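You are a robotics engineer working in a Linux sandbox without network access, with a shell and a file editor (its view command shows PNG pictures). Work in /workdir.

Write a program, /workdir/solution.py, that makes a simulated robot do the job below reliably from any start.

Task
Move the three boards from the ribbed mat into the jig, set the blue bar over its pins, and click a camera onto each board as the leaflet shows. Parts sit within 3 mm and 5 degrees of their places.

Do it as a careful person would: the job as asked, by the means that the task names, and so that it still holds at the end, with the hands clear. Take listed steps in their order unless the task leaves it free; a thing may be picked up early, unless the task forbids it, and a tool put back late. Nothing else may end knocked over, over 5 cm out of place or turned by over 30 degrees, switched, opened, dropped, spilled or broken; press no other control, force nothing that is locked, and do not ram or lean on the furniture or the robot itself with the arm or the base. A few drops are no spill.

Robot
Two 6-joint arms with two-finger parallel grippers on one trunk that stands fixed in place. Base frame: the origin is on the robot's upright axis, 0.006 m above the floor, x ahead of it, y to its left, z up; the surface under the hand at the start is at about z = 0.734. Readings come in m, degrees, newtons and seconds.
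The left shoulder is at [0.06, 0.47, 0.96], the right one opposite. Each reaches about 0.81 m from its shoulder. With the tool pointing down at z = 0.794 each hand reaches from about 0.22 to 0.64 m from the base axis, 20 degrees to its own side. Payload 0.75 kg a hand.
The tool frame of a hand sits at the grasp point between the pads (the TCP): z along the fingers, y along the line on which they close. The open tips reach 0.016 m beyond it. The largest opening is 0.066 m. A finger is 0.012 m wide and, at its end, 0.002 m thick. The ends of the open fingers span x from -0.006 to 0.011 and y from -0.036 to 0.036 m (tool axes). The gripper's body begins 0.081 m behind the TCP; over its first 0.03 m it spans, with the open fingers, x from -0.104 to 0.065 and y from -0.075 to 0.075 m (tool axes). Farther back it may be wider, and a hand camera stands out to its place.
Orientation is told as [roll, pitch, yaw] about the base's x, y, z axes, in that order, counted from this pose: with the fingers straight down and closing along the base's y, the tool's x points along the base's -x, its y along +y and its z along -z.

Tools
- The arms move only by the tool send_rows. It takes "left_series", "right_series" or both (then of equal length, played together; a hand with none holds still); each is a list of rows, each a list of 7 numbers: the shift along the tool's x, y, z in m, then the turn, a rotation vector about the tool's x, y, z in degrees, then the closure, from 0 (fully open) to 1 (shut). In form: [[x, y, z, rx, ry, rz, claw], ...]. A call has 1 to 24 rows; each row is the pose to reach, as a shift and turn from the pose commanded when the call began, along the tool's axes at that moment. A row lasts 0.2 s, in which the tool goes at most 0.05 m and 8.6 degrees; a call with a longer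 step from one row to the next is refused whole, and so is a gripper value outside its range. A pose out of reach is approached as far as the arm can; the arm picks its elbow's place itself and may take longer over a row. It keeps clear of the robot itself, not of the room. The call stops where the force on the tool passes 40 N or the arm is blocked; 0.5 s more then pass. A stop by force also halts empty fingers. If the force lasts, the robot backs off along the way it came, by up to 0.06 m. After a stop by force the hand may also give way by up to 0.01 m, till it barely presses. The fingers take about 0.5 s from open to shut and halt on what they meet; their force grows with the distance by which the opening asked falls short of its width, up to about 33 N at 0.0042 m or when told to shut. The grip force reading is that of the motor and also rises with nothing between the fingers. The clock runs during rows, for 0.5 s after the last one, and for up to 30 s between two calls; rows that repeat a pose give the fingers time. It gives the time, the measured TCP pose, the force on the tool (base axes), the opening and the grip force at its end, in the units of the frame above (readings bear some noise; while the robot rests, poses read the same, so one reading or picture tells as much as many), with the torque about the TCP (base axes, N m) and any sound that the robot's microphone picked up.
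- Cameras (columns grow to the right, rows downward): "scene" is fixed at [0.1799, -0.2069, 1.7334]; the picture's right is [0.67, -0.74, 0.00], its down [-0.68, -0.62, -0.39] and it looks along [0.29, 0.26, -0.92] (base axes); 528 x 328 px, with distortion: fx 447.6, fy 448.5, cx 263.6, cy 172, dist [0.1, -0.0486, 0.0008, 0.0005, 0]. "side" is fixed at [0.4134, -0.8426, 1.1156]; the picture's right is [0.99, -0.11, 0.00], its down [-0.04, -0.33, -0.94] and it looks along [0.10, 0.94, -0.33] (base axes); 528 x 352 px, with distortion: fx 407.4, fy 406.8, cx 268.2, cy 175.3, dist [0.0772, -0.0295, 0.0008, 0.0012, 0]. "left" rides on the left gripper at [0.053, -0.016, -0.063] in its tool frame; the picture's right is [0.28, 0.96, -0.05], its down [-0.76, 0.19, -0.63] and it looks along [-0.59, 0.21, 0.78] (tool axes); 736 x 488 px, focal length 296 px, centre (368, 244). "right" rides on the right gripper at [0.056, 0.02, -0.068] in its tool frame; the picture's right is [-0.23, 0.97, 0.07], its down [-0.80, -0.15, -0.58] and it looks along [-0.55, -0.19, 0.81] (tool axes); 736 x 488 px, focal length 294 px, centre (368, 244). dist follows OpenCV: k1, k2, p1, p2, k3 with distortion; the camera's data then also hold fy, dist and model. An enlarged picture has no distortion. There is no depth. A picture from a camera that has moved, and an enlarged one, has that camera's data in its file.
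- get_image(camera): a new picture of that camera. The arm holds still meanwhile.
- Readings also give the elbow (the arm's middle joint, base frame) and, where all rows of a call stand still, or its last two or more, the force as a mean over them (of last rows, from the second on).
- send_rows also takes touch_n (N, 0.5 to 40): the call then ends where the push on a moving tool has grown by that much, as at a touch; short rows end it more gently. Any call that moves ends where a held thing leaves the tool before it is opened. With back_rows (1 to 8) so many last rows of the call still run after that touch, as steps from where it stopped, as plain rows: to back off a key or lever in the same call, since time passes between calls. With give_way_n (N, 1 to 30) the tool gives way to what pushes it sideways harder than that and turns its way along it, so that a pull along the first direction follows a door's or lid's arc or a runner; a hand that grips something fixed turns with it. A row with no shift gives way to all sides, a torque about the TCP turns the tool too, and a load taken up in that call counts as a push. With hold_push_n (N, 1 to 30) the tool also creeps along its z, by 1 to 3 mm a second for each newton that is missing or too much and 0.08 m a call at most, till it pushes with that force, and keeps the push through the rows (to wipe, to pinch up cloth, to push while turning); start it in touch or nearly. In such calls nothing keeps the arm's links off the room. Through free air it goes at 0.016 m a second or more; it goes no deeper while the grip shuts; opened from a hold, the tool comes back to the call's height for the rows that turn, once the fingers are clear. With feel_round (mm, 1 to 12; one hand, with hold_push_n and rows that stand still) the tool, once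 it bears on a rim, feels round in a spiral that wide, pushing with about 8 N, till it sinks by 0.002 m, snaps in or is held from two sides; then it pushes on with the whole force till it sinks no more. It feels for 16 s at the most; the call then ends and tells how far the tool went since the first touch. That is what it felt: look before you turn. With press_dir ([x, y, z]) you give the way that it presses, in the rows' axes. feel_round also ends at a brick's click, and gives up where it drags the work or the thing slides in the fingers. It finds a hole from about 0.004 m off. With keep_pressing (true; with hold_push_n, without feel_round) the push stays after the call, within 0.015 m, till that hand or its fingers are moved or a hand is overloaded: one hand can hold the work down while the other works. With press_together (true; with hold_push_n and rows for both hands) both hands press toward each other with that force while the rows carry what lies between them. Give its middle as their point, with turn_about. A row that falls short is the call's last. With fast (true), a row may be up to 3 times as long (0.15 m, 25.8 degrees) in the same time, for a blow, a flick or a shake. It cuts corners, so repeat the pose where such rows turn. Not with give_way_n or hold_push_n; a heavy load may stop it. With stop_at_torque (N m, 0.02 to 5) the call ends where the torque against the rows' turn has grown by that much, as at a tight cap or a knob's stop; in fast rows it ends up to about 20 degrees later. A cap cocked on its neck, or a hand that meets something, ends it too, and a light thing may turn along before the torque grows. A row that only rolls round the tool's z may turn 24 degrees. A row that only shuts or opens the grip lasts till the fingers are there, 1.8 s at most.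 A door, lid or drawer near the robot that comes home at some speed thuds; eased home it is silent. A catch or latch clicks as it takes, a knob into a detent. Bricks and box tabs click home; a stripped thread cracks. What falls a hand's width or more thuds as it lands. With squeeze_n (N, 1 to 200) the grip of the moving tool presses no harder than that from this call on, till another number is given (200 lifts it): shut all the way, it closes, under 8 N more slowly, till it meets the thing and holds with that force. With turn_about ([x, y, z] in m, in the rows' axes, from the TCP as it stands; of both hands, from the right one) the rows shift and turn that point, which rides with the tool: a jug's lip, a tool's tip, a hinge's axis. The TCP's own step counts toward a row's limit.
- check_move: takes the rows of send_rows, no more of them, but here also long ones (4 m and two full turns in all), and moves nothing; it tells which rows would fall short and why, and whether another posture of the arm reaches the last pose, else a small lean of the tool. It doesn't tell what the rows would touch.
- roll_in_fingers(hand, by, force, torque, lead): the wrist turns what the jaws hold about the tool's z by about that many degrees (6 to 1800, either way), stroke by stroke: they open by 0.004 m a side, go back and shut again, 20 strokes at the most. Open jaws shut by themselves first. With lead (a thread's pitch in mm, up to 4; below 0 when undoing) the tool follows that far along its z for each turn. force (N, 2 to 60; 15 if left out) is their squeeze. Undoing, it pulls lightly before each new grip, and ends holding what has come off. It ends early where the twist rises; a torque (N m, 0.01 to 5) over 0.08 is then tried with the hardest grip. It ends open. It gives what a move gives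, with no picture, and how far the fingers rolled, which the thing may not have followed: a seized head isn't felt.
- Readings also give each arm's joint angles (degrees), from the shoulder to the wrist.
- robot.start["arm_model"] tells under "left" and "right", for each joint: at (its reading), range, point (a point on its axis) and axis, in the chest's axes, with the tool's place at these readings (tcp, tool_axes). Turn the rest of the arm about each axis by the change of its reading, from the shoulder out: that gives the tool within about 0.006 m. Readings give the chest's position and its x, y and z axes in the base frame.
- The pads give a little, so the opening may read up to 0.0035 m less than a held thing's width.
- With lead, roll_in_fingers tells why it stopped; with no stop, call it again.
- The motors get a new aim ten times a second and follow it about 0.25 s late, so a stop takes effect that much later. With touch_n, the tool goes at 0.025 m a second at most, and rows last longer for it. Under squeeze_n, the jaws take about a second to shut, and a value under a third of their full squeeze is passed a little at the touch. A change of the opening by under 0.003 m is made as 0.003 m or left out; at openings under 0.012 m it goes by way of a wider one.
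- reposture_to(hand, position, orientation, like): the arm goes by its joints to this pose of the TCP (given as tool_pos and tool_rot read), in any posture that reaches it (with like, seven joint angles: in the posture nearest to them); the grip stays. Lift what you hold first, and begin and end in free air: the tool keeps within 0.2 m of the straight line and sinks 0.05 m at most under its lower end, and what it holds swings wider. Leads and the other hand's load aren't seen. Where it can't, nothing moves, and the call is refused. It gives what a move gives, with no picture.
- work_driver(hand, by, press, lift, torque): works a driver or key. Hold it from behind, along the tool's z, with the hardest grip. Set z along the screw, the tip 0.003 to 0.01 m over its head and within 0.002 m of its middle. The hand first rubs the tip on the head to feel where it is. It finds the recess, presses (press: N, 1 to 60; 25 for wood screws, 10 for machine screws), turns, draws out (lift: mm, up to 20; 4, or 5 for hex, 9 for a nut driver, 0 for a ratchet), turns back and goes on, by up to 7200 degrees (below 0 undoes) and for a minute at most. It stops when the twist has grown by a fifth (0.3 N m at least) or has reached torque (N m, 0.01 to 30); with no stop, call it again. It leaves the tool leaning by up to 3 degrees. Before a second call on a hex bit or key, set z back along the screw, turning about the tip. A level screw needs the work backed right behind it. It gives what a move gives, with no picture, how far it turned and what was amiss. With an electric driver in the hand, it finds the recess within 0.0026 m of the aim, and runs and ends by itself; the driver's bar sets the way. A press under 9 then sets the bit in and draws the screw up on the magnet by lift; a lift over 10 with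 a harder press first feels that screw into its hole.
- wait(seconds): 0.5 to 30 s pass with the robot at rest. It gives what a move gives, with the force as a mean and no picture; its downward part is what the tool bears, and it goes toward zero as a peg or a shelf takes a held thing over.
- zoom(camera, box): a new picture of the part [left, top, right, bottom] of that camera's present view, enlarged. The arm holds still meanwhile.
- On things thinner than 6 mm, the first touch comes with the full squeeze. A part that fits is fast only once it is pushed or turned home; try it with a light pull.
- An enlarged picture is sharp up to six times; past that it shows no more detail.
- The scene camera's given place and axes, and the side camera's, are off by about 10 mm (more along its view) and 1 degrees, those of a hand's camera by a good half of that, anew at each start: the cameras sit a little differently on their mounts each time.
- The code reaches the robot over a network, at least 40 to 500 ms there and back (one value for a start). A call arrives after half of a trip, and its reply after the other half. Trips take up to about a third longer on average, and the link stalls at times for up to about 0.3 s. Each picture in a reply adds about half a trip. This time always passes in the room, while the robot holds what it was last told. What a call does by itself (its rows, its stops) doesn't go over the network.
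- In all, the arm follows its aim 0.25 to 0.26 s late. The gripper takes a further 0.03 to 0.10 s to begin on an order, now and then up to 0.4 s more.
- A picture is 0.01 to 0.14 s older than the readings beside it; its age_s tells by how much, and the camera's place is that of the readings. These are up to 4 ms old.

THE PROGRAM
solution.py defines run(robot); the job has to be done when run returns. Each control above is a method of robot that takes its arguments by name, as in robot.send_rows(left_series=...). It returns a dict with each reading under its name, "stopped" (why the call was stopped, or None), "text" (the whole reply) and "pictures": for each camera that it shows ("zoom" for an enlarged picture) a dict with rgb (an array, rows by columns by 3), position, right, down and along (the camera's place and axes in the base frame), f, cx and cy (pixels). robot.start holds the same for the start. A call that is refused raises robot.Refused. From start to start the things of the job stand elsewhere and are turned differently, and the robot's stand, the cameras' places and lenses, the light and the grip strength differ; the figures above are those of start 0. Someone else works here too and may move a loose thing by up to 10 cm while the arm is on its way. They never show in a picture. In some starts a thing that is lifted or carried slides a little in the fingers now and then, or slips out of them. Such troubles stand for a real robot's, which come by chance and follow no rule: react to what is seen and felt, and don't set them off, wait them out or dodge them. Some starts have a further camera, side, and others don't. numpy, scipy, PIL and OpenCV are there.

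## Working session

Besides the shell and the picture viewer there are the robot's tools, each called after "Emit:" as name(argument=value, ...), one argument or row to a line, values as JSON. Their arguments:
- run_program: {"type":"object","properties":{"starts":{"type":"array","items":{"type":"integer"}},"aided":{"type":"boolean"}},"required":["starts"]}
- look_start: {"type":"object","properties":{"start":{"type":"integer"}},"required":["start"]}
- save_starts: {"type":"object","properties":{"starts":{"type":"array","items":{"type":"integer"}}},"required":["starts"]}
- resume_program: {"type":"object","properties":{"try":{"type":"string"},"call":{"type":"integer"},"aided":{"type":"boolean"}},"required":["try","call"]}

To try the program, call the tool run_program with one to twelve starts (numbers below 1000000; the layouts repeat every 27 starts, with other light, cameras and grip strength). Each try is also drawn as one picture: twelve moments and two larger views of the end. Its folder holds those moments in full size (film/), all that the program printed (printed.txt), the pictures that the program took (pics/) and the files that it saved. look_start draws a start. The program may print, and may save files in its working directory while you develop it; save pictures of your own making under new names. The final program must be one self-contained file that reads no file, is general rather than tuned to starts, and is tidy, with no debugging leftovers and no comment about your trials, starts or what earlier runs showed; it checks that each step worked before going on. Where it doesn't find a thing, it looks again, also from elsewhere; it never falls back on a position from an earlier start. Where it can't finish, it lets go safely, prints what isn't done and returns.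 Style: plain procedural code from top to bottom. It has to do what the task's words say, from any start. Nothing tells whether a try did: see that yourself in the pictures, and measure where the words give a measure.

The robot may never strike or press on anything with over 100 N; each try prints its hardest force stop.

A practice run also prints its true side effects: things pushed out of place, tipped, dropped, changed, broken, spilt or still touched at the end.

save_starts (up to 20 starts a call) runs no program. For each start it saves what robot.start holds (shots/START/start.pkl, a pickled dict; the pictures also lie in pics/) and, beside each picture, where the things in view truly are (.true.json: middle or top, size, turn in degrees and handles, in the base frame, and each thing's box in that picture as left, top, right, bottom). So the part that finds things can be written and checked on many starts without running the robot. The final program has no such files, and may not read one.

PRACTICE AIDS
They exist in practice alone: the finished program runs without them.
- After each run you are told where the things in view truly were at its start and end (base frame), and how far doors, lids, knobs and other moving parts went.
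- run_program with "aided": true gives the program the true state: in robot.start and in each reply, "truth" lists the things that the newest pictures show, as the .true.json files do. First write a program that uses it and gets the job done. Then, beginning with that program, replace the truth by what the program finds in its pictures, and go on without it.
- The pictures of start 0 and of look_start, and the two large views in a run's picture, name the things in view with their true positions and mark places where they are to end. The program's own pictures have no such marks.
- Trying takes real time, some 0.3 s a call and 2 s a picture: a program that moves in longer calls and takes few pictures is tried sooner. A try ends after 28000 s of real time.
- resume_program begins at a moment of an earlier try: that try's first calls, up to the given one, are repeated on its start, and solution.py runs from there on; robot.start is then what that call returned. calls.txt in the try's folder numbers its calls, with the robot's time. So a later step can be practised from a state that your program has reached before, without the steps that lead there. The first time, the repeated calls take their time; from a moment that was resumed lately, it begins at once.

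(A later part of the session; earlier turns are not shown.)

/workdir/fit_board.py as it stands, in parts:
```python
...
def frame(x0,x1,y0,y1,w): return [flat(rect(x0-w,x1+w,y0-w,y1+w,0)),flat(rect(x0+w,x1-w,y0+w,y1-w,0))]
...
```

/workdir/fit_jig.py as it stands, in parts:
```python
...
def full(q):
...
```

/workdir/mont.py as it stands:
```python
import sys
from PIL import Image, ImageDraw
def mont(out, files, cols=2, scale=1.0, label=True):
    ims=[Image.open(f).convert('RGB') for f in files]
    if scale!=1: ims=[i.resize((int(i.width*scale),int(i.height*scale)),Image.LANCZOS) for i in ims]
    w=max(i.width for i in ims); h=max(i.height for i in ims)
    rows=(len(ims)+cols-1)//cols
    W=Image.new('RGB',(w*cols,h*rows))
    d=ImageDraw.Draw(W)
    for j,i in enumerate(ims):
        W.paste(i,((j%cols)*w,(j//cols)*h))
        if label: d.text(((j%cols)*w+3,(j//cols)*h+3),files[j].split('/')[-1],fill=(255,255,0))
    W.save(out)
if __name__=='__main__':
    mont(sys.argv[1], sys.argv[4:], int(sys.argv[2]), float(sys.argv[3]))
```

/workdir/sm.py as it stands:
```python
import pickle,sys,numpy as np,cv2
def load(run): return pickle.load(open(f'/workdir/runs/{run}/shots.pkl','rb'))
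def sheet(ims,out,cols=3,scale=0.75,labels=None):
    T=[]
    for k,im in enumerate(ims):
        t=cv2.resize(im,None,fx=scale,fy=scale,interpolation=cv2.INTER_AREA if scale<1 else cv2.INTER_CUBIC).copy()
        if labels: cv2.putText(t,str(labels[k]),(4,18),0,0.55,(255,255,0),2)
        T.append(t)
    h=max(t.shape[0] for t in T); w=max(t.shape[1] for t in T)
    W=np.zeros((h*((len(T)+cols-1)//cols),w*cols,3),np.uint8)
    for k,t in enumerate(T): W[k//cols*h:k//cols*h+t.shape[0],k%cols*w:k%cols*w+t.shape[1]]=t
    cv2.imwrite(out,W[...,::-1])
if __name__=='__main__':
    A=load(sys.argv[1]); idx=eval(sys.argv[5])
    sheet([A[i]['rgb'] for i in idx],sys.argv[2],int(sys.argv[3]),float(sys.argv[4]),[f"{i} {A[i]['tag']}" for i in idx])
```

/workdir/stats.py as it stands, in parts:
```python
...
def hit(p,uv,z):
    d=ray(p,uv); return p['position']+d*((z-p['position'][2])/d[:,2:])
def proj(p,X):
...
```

View /workdir/v/a.png

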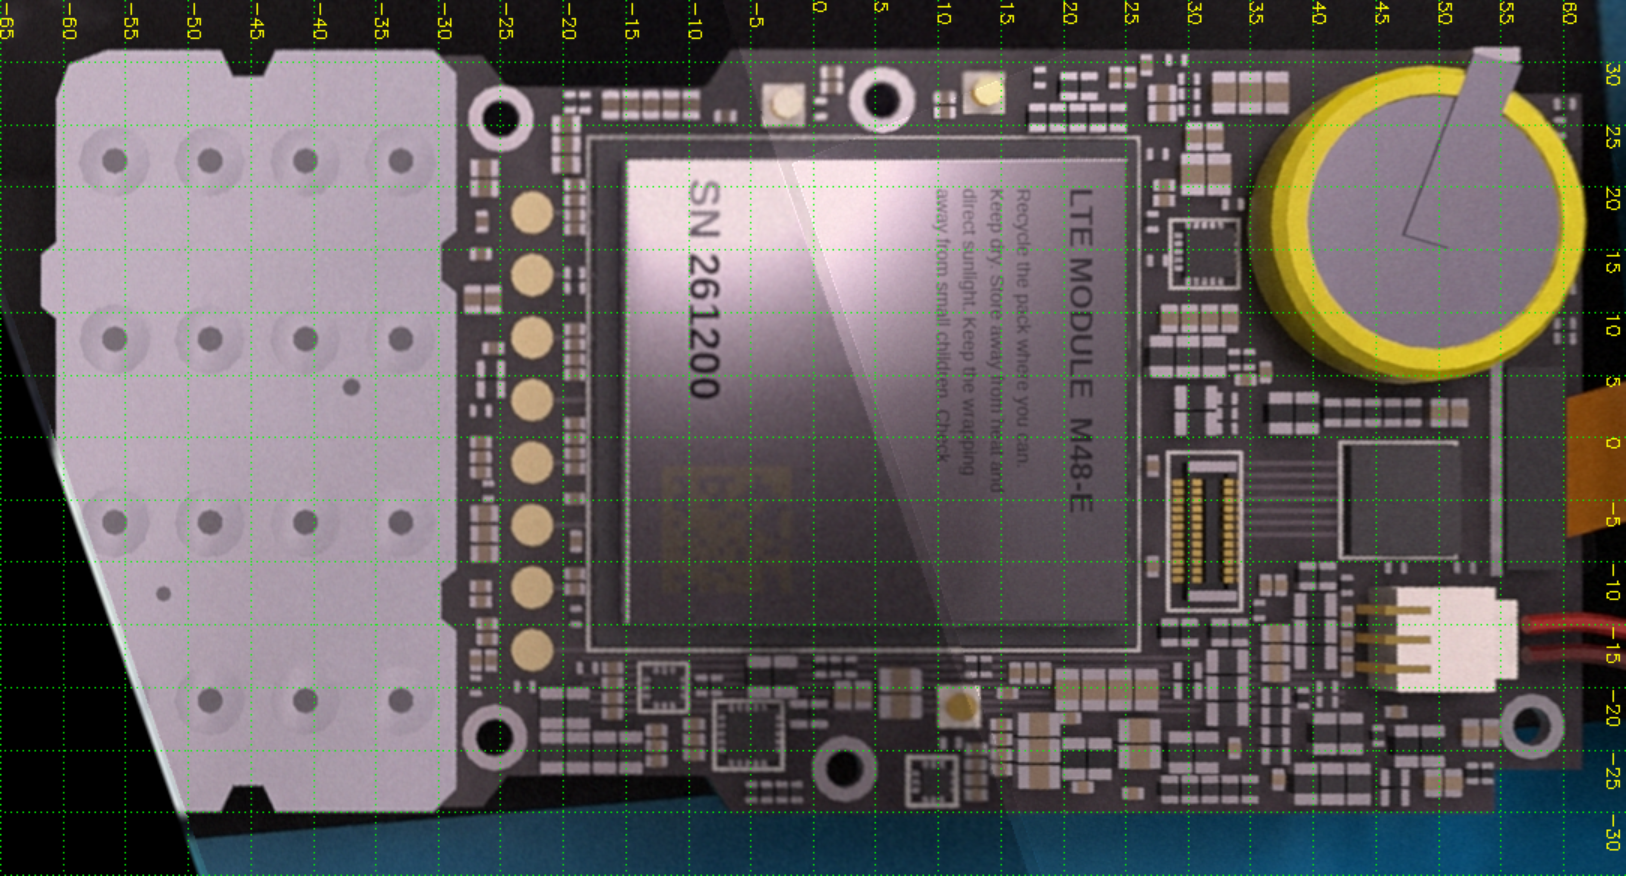

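View /workdir/v/b.png

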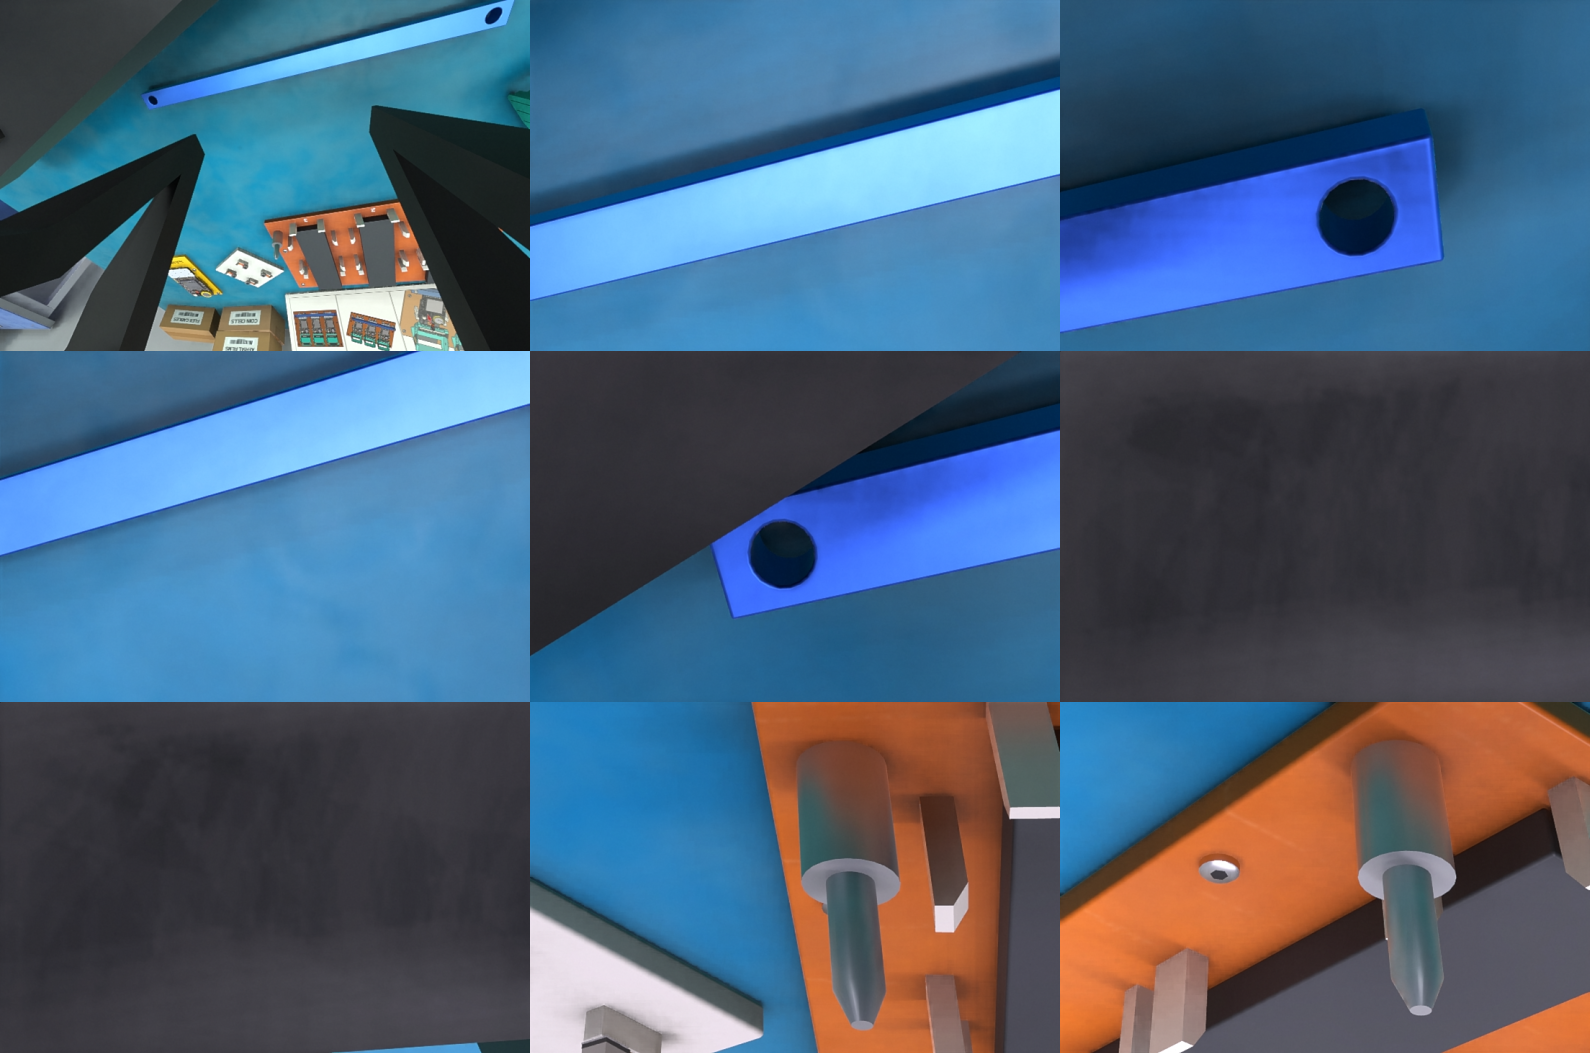

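```bash
cd /workdir && ls shots/*/pics/000_side.png | head -20; python3 mont.py v/a.png 3 1 $(ls shots/*/pics/000_side.png | head -6) shots/{3,13,20}/pics/000_scene.png; cat runs/008_start10/calls.txt | tail -22
```

```text
shots/0/pics/000_side.png
shots/1/pics/000_side.png
shots/10/pics/000_side.png
shots/1000/pics/000_side.png
shots/1001/pics/000_side.png
shots/11/pics/000_side.png
shots/12/pics/000_side.png
shots/13/pics/000_side.png
shots/14/pics/000_side.png
shots/15/pics/000_side.png
shots/16/pics/000_side.png
shots/17/pics/000_side.png
shots/18/pics/000_side.png
shots/19/pics/000_side.png
shots/2/pics/000_side.png
shots/20/pics/000_side.png
shots/21/pics/000_side.png
shots/22/pics/000_side.png
shots/23/pics/000_side.png
shots/24/pics/000_side.png
62 80.2 s zoom
63 83.4 s send_rows
64 83.7 s get_image
65 84.3 s zoom
66 84.8 s zoom
67 87.9 s send_rows
68 88.2 s get_image
69 88.8 s zoom
70 89.3 s zoom
71 93.2 s send_rows
72 95.7 s send_rows
73 96.1 s get_image
74 96.6 s zoom
75 99.0 s send_rows
76 99.4 s get_image
77 99.9 s zoom
78 101.8 s send_rows
79 102.1 s get_image
80 102.7 s zoom
81 104.0 s send_rows
82 104.4 s get_image
83 104.9 s zoom
```

View /workdir/v/a.png

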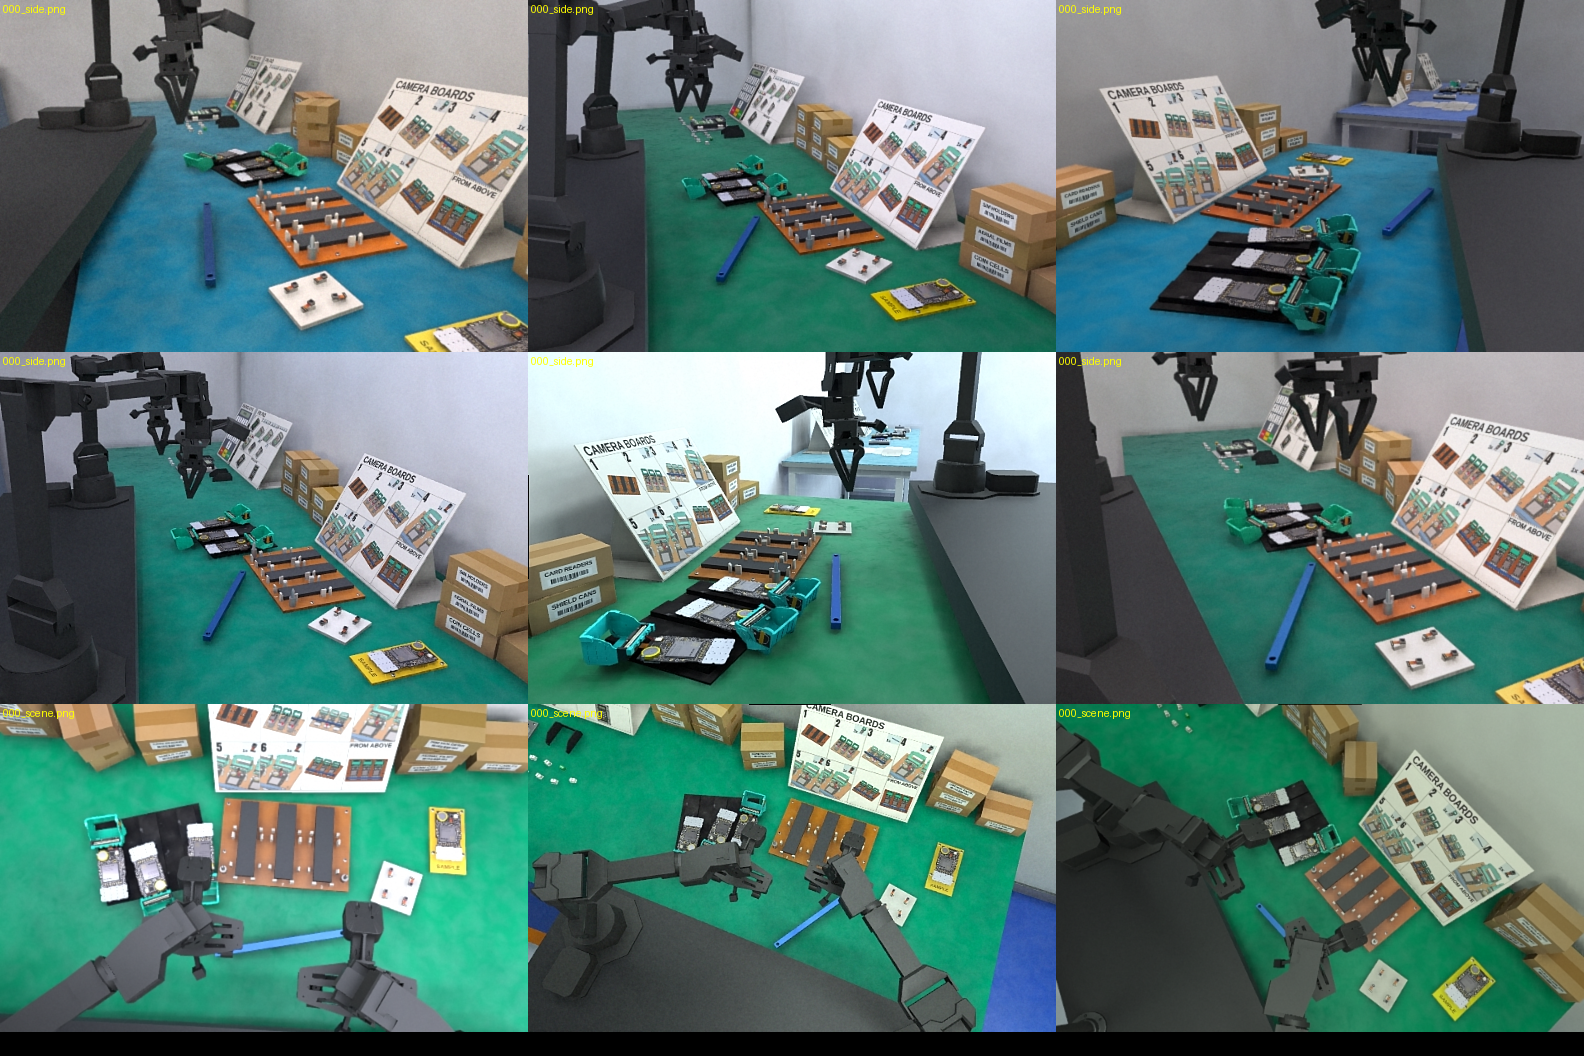

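```bash
cd /workdir && python3 - <<'E'
from stats import *
s=pickle.load(open('shots/13/start.pkl','rb')); p=s['pictures']['scene']
print(hit(p,[[92,201],[350,308]],0.833), hit(p,[[92,201],[350,308]],0.82))
s=pickle.load(open('shots/20/start.pkl','rb')); p=s['pictures']['scene']
print(hit(p,[[140,190],[205,300]],0.833))
E
cat > vis.py <<'E'
import cv2
import numpy as np
from numpy.linalg import inv, norm
from scipy.spatial.transform import Rotation

# ---------------------------------------------------------------- poses (mm, degrees)


def pose(position=(0, 0, 0), turn=(0, 0, 0)):
    """4x4 pose from a position and a rotation vector."""
    T = np.eye(4)
    T[:3, :3] = Rotation.from_rotvec(turn, degrees=True).as_matrix()
    T[:3, 3] = position
    return T


def from_axes(axes, position):
    return pose(1000 * np.array(position), Rotation.from_matrix(np.transpose(axes)).as_rotvec(degrees=True))


def turn_of(T):
    return Rotation.from_matrix(T[:3, :3]).as_rotvec(degrees=True)


def yaw_of(T):
    return np.degrees(np.arctan2(T[1, 0], T[0, 0]))


def apply(T, points):
    return np.asarray(points, float) @ T[:3, :3].T + T[:3, 3]


# ---------------------------------------------------------------- shapes of the things
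# A shape is a list of edge samples: point, direction, height of the foot below it, tint.
# The tint is the change of colour met when crossing the edge from its right to its left.

TINTS = np.array([[.4, .4, .4], [-.4, -.4, -.4], [.5, .5, -1], [1, 0, -1], [-1, 0, 1], [0, -1, 1]], np.float32)
LIGHT, DARK, YELLOW, ORANGE, STEEL, BLUE = range(6)


def line(start, end, tint, step, foot=None):
    start, end = np.array(start, float), np.array(end, float)
    count = max(1, int(norm(end - start) / step))
    points = start + (end - start) * np.arange(1, count + 1)[:, None] / (count + 1)
    feet = points[:, 2] if foot is None else np.full(count, foot)
    return np.c_[points, np.tile((end - start) / norm(end - start), (count, 1)), feet, np.full(count, tint)]


def patch(x0, x1, y0, y1, z, tint, step, foot=None, sides=(0, 1, 2, 3)):
    corners = [(x0, y0, z), (x1, y0, z), (x1, y1, z), (x0, y1, z), (x0, y0, z)]
    return np.vstack([line(corners[i], corners[i + 1], tint, step, foot) for i in sides])


def disc(x, y, z, radius, tint, count, foot=None):
    c, s = np.cos(np.arange(count) * 2 * np.pi / count), np.sin(np.arange(count) * 2 * np.pi / count)
    one = np.ones(count)
    return np.c_[x + radius * c, y + radius * s, z * one, -s, c, 0 * one, (z if foot is None else foot) * one, tint * one]


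def print_frame(x0, x1, y0, y1, step, sides=(0, 1, 2, 3)):
    w = 0.24
    return np.vstack([patch(x0 - w, x1 + w, y0 - w, y1 + w, 0, LIGHT, step, sides=sides),
                      patch(x0 + w, x1 - w, y0 + w, y1 - w, 0, DARK, step, sides=sides)])


def fingers_shape(width):
    edges = []
    for side in (1, -1):
        corners = np.array([(12, 12.6, -9), (7.04, 1.66, 16), (7.04, .06, 16), (-2.94, .06, 16), (-17.06, 3.9, -24)])
        corners = ((corners + (0, width / 2, 0)) * (1, side, 1))[::side]
        edges += [line(a, b, LIGHT, 0.8) for a, b in zip(corners, corners[1:])]
    return np.vstack(edges)


BOARD_ROUGH = np.vstack([
    patch(-60.8, -28.8, -30.1, 30.7, .5, LIGHT, 3), disc(46.8, 17, 4.5, 12.2, YELLOW, 24, foot=1),
    disc(46.8, 17, 4.8, 10.2, STEEL, 20), patch(44.5, 53, -20, -12, 4, LIGHT, 3)])
BOARD_FINE = np.vstack(
    [disc(-33.1 - 7.6 * i, y, .67, 1, DARK, 8) for i in range(4) for y in (22, 7.8, -6.8, -21)]
    + [disc(-22.5, y, 0, 1.69, LIGHT, 12) for y in np.arange(-17, 19, 5)]
    + [disc(x, y, 0, 2.65, LIGHT, 16) for x, y in ((57.5, -23.1), (5.5, 27), (2.5, -26.5), (-25, 25.5), (-25.5, -24))]
    + [print_frame(-18, 26, -17, 24, 2), print_frame(28.38, 34.19, -13.84, -1.19, 1)])
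MODULE = np.vstack([
    disc(0, 0, 4.44, 3.35, DARK, 32, foot=4.04), disc(0, 0, 4.44, 1.35, BLUE, 12),
    patch(-15.94, -15, -7.35, 2.35, .85, LIGHT, .5), patch(-13.53, -4.15, -3.04, 3.04, .25, ORANGE, .6, sides=(0, 2, 3)),
    patch(-7.59, -4.15, -2.49, 2.49, .36, BLUE, .6, sides=(3,))])
SLOTS = (94, 0, -94)
JIG = np.vstack(
    [patch(-108, 108, -159.1, 159.1, 0, ORANGE, 6)]
    + [patch(-89.5, 100.1, y - 22.3, y + 22.3, 9.9, STEEL, 6, foot=0, sides=(0, 1, 2)) for y in SLOTS])

# ---------------------------------------------------------------- finding shapes in pictures


def make_view(picture, correction=np.eye(4)):
    return {"pose": from_axes([picture["right"], picture["down"], picture["along"]], picture["position"]) @ correction,
            "f": picture["f"], "centre": np.array([picture["cx"], picture["cy"]]) - 0.5,
            "rgb": cv2.GaussianBlur(picture["rgb"].astype(np.float32), (0, 0), 0.7),
            "open": np.ones(picture["rgb"].shape[:2], np.uint8)}


def pixels(view, local):
    """Pixels of points given in the camera's axes."""
    return local[..., :2] / np.maximum(local[..., 2:], 1) * view["f"] + view["centre"]


def sample(image, at):
    at = at.astype(np.float32)
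    return cv2.remap(image, at[..., 0], at[..., 1], cv2.INTER_LINEAR)


def silhouette(shape, eye):
    """Edge points as seen from eye: a side that faces it shows its foot."""
    points = shape[:, :3].copy()
    facing = np.cross(eye - points, shape[:, 3:6])[:, 2] > 0
    points[facing, 2] = shape[facing, 6]
    return points


def match_edges(view, shape, place, reach):
    """Looks across each edge of the shape for the step in colour that belongs to it."""
    to_camera = inv(view["pose"]) @ place
    points = silhouette(shape, inv(to_camera)[:3, 3])
    local = apply(to_camera, points)
    at = pixels(view, local)
    shown = (sample(view["open"], at[None])[0] > 0) & (local[:, 2] > 10)
    points, local, at, shape = points[shown], local[shown], at[shown], shape[shown]
    if not shown.any():
        return points, at, at, np.zeros(0, bool)
    along = pixels(view, local + 0.1 * shape[:, 3:6] @ to_camera[:3, :3].T) - at
    along /= norm(along, axis=1, keepdims=True)
    across = np.c_[along[:, 1], -along[:, 0]]
    span = int(np.clip(reach * view["f"] / np.median(local[:, 2]), 2, 40)) + 2
    steps = np.arange(-span, span + 1)
    strip = sum(sample(view["rgb"], at[:, None] + steps[:, None] * across[:, None] + k * along[:, None]) for k in (-1, 0, 1)) / 3
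    rise = np.einsum("nsc,nc->ns", strip[:, 2:] - strip[:, :-2], TINTS[shape[:, 7].astype(int)])
    before, here, after = rise[:, :-2], rise[:, 1:-1], rise[:, 2:]
    merit = np.sqrt(here * ((here >= before) & (here > after) & (here > 7))) * np.exp(-(steps[2:-2] / span) ** 2)
    best = np.arange(len(at)), merit.argmax(1)
    offset = steps[2:-2][best[1]] + (before - after)[best] / np.minimum(2 * (before - 2 * here + after)[best], -1e-6)
    return points, at + offset[:, None] * across, across, merit[best] > 0


def fit(sights, guess, reaches, leeway=(15, 15, 15, 3, 3, 10), place=None):
    """Pose at which the shapes lie on their edges in the views, and the share of edges found there."""
    place = guess if place is None else place
    stiffness = 1 / np.square(leeway)
    for reach in reaches:
        matches = [match_edges(view, shape, place, reach) for view, shape in sights]
        for _ in range(3):
            drift = inv(guess) @ place
            normal, pull, hits = np.diag(stiffness), stiffness * np.r_[drift[:3, 3], turn_of(drift)], []
            for (view, _), (points, edge, across, found) in zip(sights, matches):
                to_camera = inv(view["pose"]) @ place
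                local = apply(to_camera, points)
                scale = view["f"] / local[:, 2]
                error = ((pixels(view, local) - edge) * across).sum(1)
                slope = scale[:, None] * np.c_[across, -(across * local[:, :2]).sum(1) / local[:, 2]] @ to_camera[:3, :3]
                slope = np.c_[slope, np.radians(np.cross(points, slope))]
                spread = np.maximum(0.6, reach * scale / 2.5)
                weight = found / (1 + (error / spread) ** 2) ** 2 / (2 * spread) ** 2
                normal += slope.T @ (slope * weight[:, None])
                pull += slope.T @ (weight * error)
                hits += list(found & (abs(error) < np.maximum(1, reach * scale / 2)))
            change = -np.linalg.solve(normal, pull)
            place = place @ pose(change[:3], change[3:])
    return place, np.sum(hits) / max(len(hits), 0.3 * len(sights[0][1]))


def top_view(view, frame, half, grain):
    """The picture laid on the plane z = 0 of frame: rows run along y, columns along x."""
    xs, ys = (np.arange(-n, n + 1) * grain for n in np.ceil(np.divide(half, grain)))
    local = apply(inv(view["pose"]) @ frame, np.stack(np.broadcast_arrays(xs, ys[:, None], 0), -1))
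    at = pixels(view, local)
    blur = 0.4 * grain * view["f"] / norm(view["pose"][:3, 3] - frame[:3, 3])
    shown = cv2.erode(sample(view["open"], at) * (local[..., 2] > 10), np.ones((5, 5)))
    return sample(cv2.GaussianBlur(view["rgb"], (0, 0), blur), at), shown


def scan(view, shape, guess, reach, turns, grain, count=1):
    """The likeliest poses of the shape in its plane, within reach of the guess."""
    eye = apply(inv(guess), view["pose"][:3, 3])
    rim = int(norm(shape[:, :3], axis=1).max() * 1.2 / grain) + 2
    image, shown = top_view(view, guess, np.ones(2) * reach + rim * grain, grain)
    image = cv2.GaussianBlur(image, (0, 0), 1)
    angles = np.arange(16) * np.pi / 8
    answer = {}
    for tint in np.unique(shape[:, 7]):
        down, right = np.gradient(image @ TINTS[int(tint)])
        gain = shown / (np.hypot(down, right) + 1 + image.mean(2) / 25)
        answer[tint] = [((right * np.cos(a) + down * np.sin(a)) * gain).astype(np.float32) for a in angles]
    size = np.subtract(shown.shape, 2 * rim)
    best, best_turn = np.full(size, -1e9, np.float32), np.zeros(size)
    for turn in turns:
        turned = pose(turn=(0, 0, turn))
        points = apply(turned, silhouette(shape, apply(inv(turned), eye)))
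        points = eye + (points - eye) * eye[2] / (eye[2] - points[:, 2:])
        cells = np.clip(np.round(points[:, :2] / grain).astype(int) + rim, 0, 2 * rim)
        facing = np.round((np.arctan2(shape[:, 3], -shape[:, 4]) + np.radians(turn)) * 8 / np.pi).astype(int) % 16
        score = np.zeros(size, np.float32)
        for (x, y), way, tint in zip(cells, facing, shape[:, 7]):
            score += answer[tint][way][y:y + size[0], x:x + size[1]]
        best_turn[score > best] = turn
        best = np.maximum(best, score)
    places = []
    for _ in range(count):
        y, x = np.unravel_index(best.argmax(), size)
        places.append((guess @ pose(((x - size[1] // 2) * grain, (y - size[0] // 2) * grain, 0), (0, 0, best_turn[y, x])),
                       best[y, x] / len(shape)))
        cv2.circle(best, (int(x), int(y)), rim // 2, -1e9, -1)
    return places
E
cat > dbg.py <<'E'
import cv2,numpy as np
from sm import sheet,load
def overlay(V,view,shape,place,reach=0.5,im=None):
    im=np.clip(view['rgb'],0,255).astype(np.uint8) if im is None else im
    pts,edge,across,found=V.match_edges(view,shape,place,reach)
    at=V.pixels(view,V.apply(np.linalg.inv(view['pose'])@place,pts)); good=found&(abs(((at-edge)*across).sum(1))<1)
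    for (x,y),g in zip(at,good): cv2.circle(im,(int(round(x*8)),int(round(y*8))),9,(0,255,0) if g else (255,0,255),-1,16,3)
    return im
E
cat > t.py <<'E'
import vis as V, time
from vis import *
from dbg import *
np.set_printoptions(suppress=True,precision=2,linewidth=200)
A=load('010_start10'); S=pose([530,-626,751],[0,0,-10])
v=make_view(A[0]['p']|{'rgb':A[0]['rgb']})
t=time.time(); (P,sc),=scan(v,BOARD_ROUGH,S,25,np.arange(-10,11,2),1); print(sc,time.time()-t,P[:3,3],yaw_of(P))
ims=[overlay(V,v,BOARD_ROUGH,P)]
P2,q=fit([(v,BOARD_ROUGH)],P,[4,3,2,1]); print(q); ims.append(overlay(V,v,BOARD_ROUGH,P2))
P3,q=fit([(v,BOARD_FINE)],P,[1.5,1,1,.6,.4,.3],place=P2); print(q,time.time()-t); ims.append(overlay(V,v,BOARD_FINE,P3)); ims.append(overlay(V,v,BOARD_ROUGH,P3))
sheet(ims,'v/a.png',2,1)
E
python3 t.py
```

```text
[[ 0.12309503  0.46628003  0.833     ]
 [ 0.13894691 -0.31712175  0.833     ]] [[ 0.12399387  0.47252747  0.82      ]
 [ 0.14001418 -0.31919815  0.82      ]]
[[ 0.12438639  0.19431432  0.833     ]
 [ 0.15836126 -0.15976945  0.833     ]]
0.33295015 0.02096724510192871 [ 525.54 -628.26  751.  ] -5.999999999999998
0.8846153846153846
0.6395348837209303 0.03535127639770508
```

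View /workdir/v/a.png

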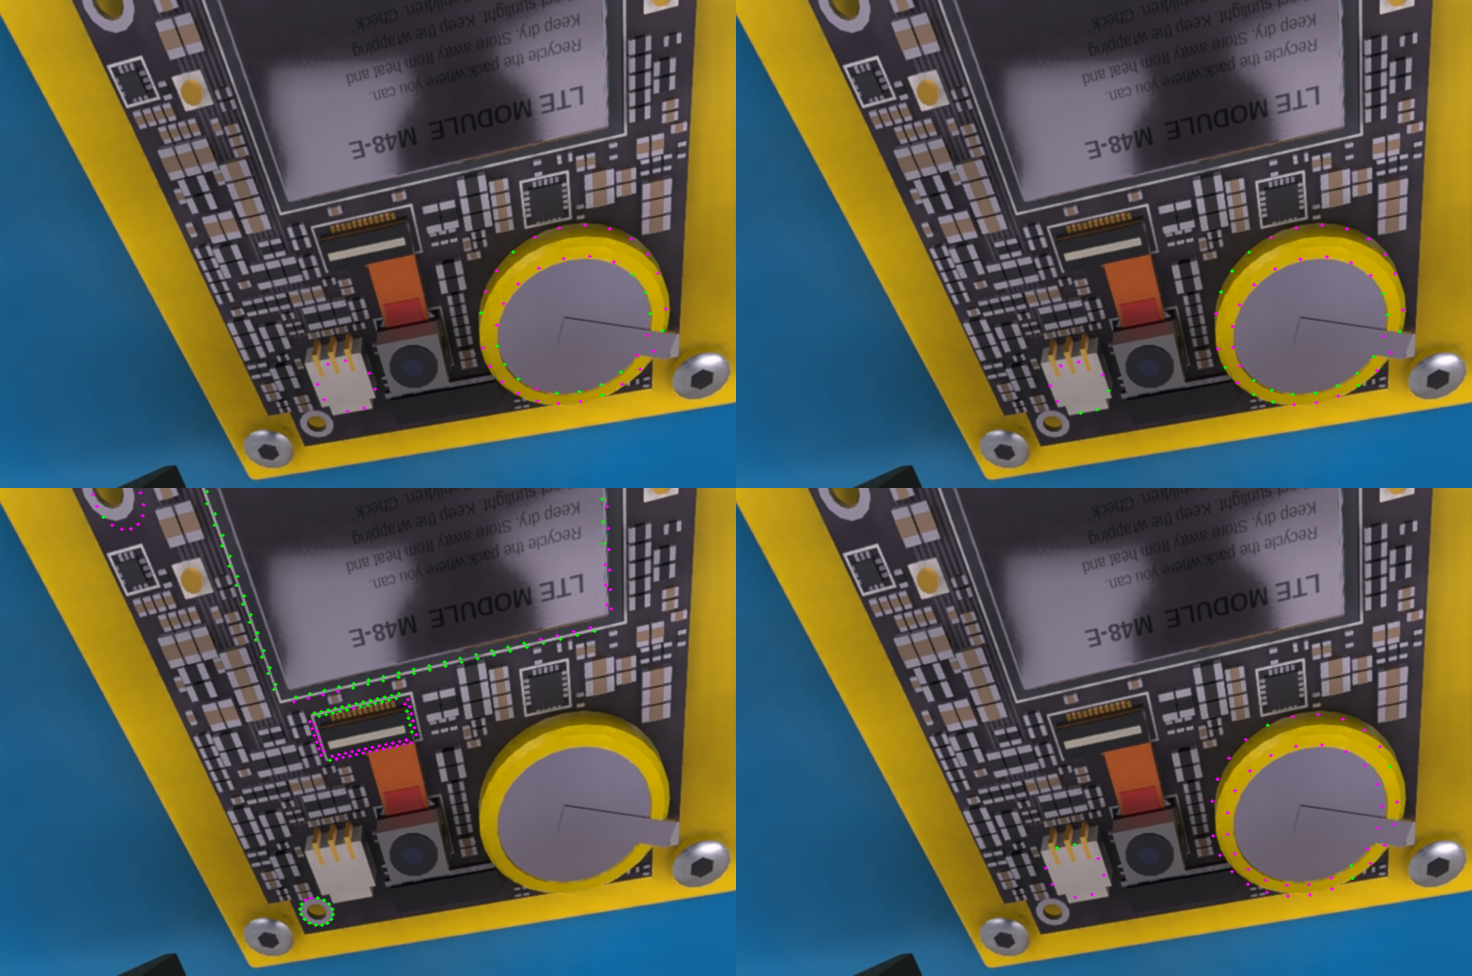

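```bash
cd /workdir && cat > pf2.py <<'E'
"""offline: fit shape parameters with the production matcher"""
import vis as V
from vis import *
from dbg import *
def mv(a):
    v=V.make_view(a['p']|{'rgb':a['rgb']}); return v
def pfit(shape_of,par,free,groups,places,reaches,posefree=True):
    for reach in reaches:
        S=shape_of(par); S=np.c_[S,np.arange(len(S))]
        obs=[]
        for g,(views,P) in enumerate(zip(groups,places)):
            for v in views:
                T=inv(v['pose'])@P; eye=inv(T)[:3,3]; pts=V.silhouette(S,eye); loc=apply(T,pts); at=V.pixels(v,loc)
                idx=np.where((V.sample(v['open'],at[None])[0]>0)&(loc[:,2]>10))[0]
                if not len(idx): continue
                _,e,n,f=V.match_edges(v,S,P,reach); obs.append((g,v,idx[f],e[f],n[f],eye))
        for it in range(3):
            S0=shape_of(par); dS=[shape_of({**par,k:par[k]+1e-5}) for k in free]
            N=len(free)+6*len(groups); H=np.eye(N)*np.r_[[1]*len(free),[.01 if posefree else 1e9]*6*len(groups)]; G=np.zeros(N); al=[]
            for g,v,idx,e,n,eye in obs:
                T=inv(v['pose'])@places[g]; pts=V.silhouette(S0,eye)[idx]; loc=apply(T,pts); sc=v['f']/loc[:,2]
                r=((V.pixels(v,loc)-e)*n).sum(1); sl=sc[:,None]*np.c_[n,-(n*loc[:,:2]).sum(1)/loc[:,2]]@T[:3,:3]
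                J=np.zeros((len(r),N))
                for j,d in enumerate(dS):
                    if len(d)==len(S0): J[:,j]=(sl*(V.silhouette(d,eye)[idx]-pts)).sum(1)/1e-5
                J[:,len(free)+6*g:][:,:6]=np.c_[sl,np.radians(np.cross(pts,sl))]
                sp=np.maximum(.5,reach*sc/3); w=1/(1+(r/sp)**2)**2/sp**2; H+=J.T@(J*w[:,None]); G+=J.T@(w*r); al+=list(r)
            d=-np.linalg.solve(H,G); new={**par,**{k:par[k]+d[j] for j,k in enumerate(free)}}
            places=[P@pose(*d[len(free)+6*g:][:6].reshape(2,3)) for g,P in enumerate(places)]
            same=len(shape_of(new))==len(S0); par=new
            if not same: break
        print(reach,len(al),np.median(np.abs(al)).round(2),end=' | ')
    print(); print({k:round(float(x),2) for k,x in par.items()}); return par,places
def multi(views,rough,fine,G):
    best=(0,None)
    for dz in (-8,-4,0,4,8):
        v=views[0]; (P,sc),=scan(v,rough,G@pose((0,0,dz)),25,np.arange(-8,9,2),1)
        P,q=fit([(v,rough)],G,[3,2,1,1],place=P); P,q=fit([(v,fine) for v in views],G,[1,.7,.5,.4,.3,.3],place=P)
        if q>best[0]: best=(q,P)
    return best
E
cat > t.py <<'E'
from pf2 import *
import pickle
np.set_printoptions(suppress=True,precision=2,linewidth=200)
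A=load('007_start10'); B=load('008_start10'); _,Call=pickle.load(open('board1.pkl','rb'))
groups=[[mv(a) for a in A[5*v:5*v+5]] for v in range(6)]+[[mv(a) for a in B[3*v:3*v+3]] for v in range(6)]
places=[]
for k,g in enumerate(groups):
    G=groups[4][0]['pose']@inv(Call[4]) if k<6 else pose([528,-626,751],[0,0,-8])
    q,P=multi(g,BOARD_ROUGH,BOARD_FINE,G); places.append(P); print(k,q,P[:3,3],turn_of(P))
pickle.dump(places,open('places.pkl','wb'))
sheet([overlay(V,groups[k][j],np.vstack([BOARD_FINE,BOARD_ROUGH]),places[k]) for k,j in [(2,4),(3,4),(9,1),(10,2)]],'v/a.png',2,1)
E
python3 t.py
```

```text
0 0.8896057347670251 [479.73 188.82 756.09] [ -3.7    1.86 179.11]
1 0.7819178082191781 [468.71 189.43 757.01] [ -3.     2.35 179.11]
2 0.7272155876807039 [468.2  192.85 758.95] [ -3.16   1.68 179.1 ]
3 0.8310880829015544 [466.57 194.77 756.01] [ -2.44   2.29 179.13]
4 0.8757102272727273 [468.52 200.08 755.92] [ -2.19   1.75 179.13]
5 0.8074074074074075 [467.56 201.21 755.08] [ -2.21   1.7  179.14]
6 0.8333333333333334 [ 524.87 -625.13  755.09] [-0.    0.4  -8.29]
7 0.837037037037037 [ 527.67 -625.99  754.93] [-0.2   0.04 -8.31]
8 0.5558510638297872 [ 528.61 -628.92  754.7 ] [-0.43 -0.2  -8.42]
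9 0.7790697674418605 [ 525.3  -619.94  754.43] [ 0.05  0.42 -8.12]
10 0.7768339768339768 [ 533.38 -627.15  755.38] [-0.4  -0.25 -8.32]
11 0.5969543147208122 [ 521.44 -624.35  754.48] [-0.28  0.77 -8.32]
```

View /workdir/v/a.png

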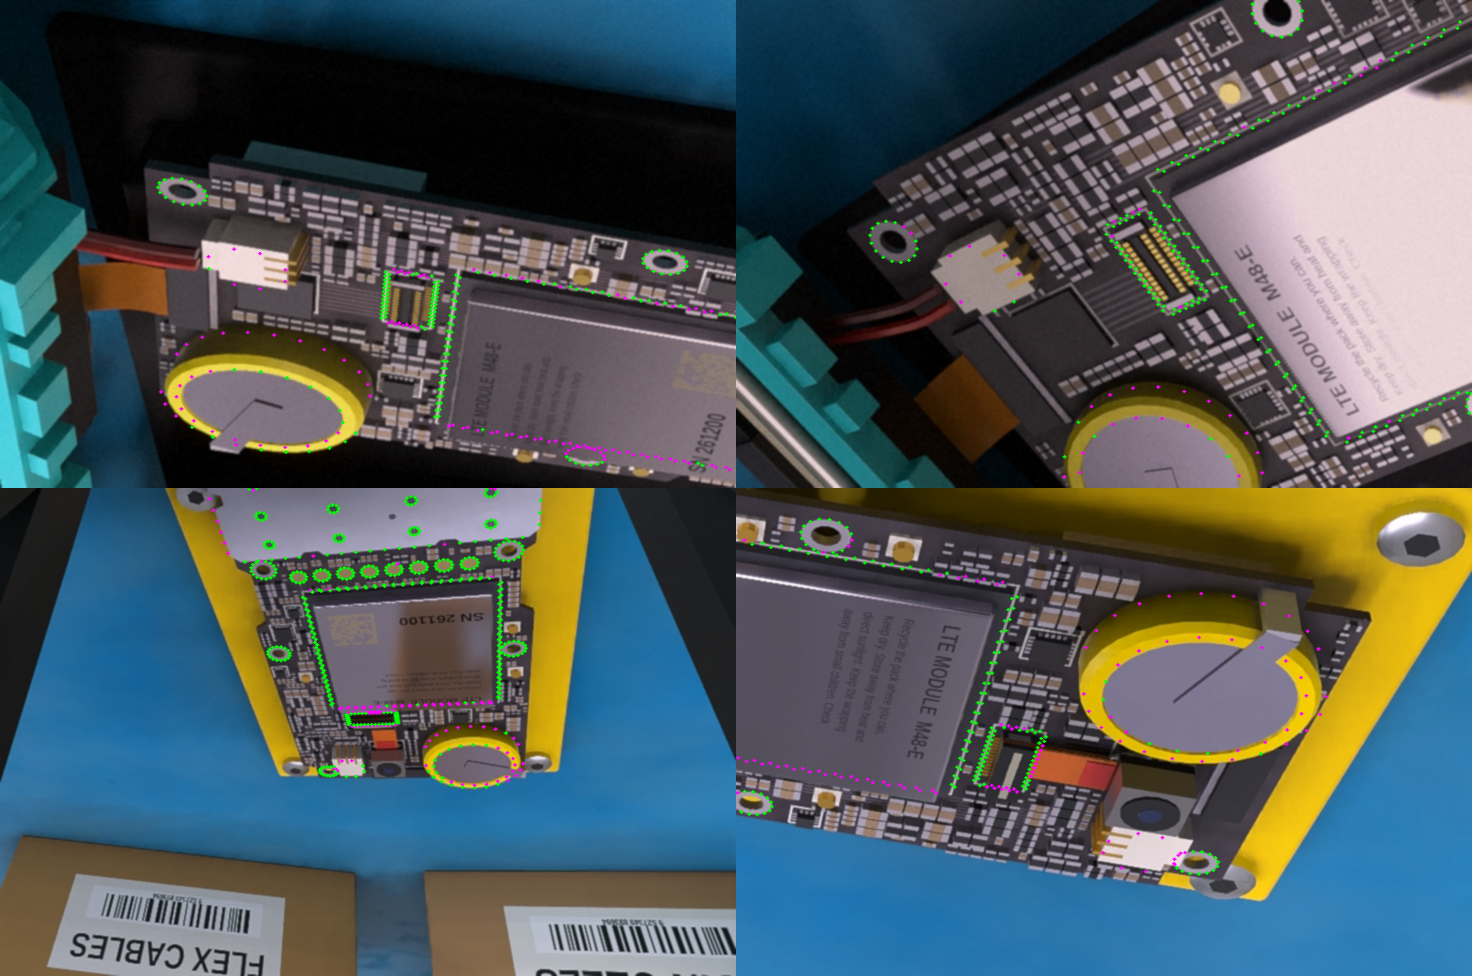

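```bash
cd /workdir && cat > t.py <<'E'
from pf2 import *
import pickle
np.set_printoptions(suppress=True,precision=2,linewidth=200)
A=load('007_start10'); B=load('008_start10')
groups=[[mv(a) for a in A[5*v:5*v+5]] for v in range(6)]+[[mv(a) for a in B[3*v:3*v+3]] for v in range(6)]
places=pickle.load(open('places.pkl','rb'))
par=dict(cx=46.8,cy=17,cz=5.7,ci=10.2,co=12,cf=.5,coz=5,j0=44.5,j1=52,j2=-20,j3=-12,jz=4.9)
def sh(q): return np.vstack([disc(q['cx'],q['cy'],q['coz'],q['co'],YELLOW,48,foot=q['cf']),disc(q['cx'],q['cy'],q['cz'],q['ci'],STEEL,48),line((46,q['j2'],q['jz']),(51,q['j2'],q['jz']),LIGHT,.5),line((51,q['j3'],q['jz']),(46,q['j3'],q['jz']),LIGHT,.5)])
par,_=pfit(sh,par,[k for k in par if k not in('j0','j1')],[g[1:] for g in groups[:6]],places[:6],[1,.7,.5,.3,.3],posefree=False)
par,_=pfit(sh,par,[k for k in par if k not in('j0','j1')],[g[1:] for g in groups[6:]],places[6:],[1,.7,.5,.3,.3],posefree=False)
ims=[]
for k in range(6,12):
    v=groups[k][2]; G=places[k]@pose((46.8,-5,1.3)); P,q=fit([(v,MODULE)],G,[1,.7,.5,.3,.2,.2],leeway=(3,3,3,.1,.1,1)); D=inv(places[k])@P; print(k,q,D[:3,3],turn_of(D))
    ims.append(overlay(V,v,MODULE,P,im=overlay(V,v,sh(par),places[k])))
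vs=[]
for k in range(6,12):
    v=dict(groups[k][2]); v['pose']=inv(places[k])@v['pose']; vs.append((v,MODULE))
P,q=fit(vs,pose((46.8,-5,1.3)),[1,.7,.5,.3,.2,.2]); print(q,P[:3,3],turn_of(P))
sheet(ims,'v/a.png',3,.72)
E
python3 t.py
```

```text
1 1597 0.44 | 0.7 1869 0.28 | 0.5 1845 0.24 | 0.3 1833 0.22 | 0.3 1802 0.2 | 
{'cx': 46.49, 'cy': 16.5, 'cz': 4.72, 'ci': 9.86, 'co': 12.14, 'cf': 0.68, 'coz': 4.38, 'j0': 44.5, 'j1': 52.0, 'j2': -20.12, 'j3': -11.87, 'jz': 3.54}
1 1267 0.3 | 0.7 1262 0.27 | 0.5 1259 0.26 | 0.3 1257 0.25 | 0.3 1257 0.25 | 
{'cx': 46.46, 'cy': 16.49, 'cz': 4.76, 'ci': 9.83, 'co': 11.99, 'cf': 0.43, 'coz': 4.6, 'j0': 44.5, 'j1': 52.0, 'j2': -20.09, 'j3': -11.91, 'jz': 3.6}
6 0.9166666666666666 [47.18 -5.1   0.73] [-0.    0.   -0.04]
7 0.9090909090909091 [47.03 -5.3   0.87] [ 0.    0.   -0.07]
8 1.0 [46.75 -5.29  0.9 ] [0.   0.   0.05]
9 0.8787878787878788 [47.33 -5.07  1.09] [ 0.    0.   -0.01]
10 0.9090909090909091 [46.96 -5.41  1.13] [-0.01  0.01  0.06]
11 0.8787878787878788 [47.13 -4.8   0.94] [0.   0.   0.08]
0.8737373737373737 [46.84 -5.    1.34] [0.18 0.19 0.11]
```

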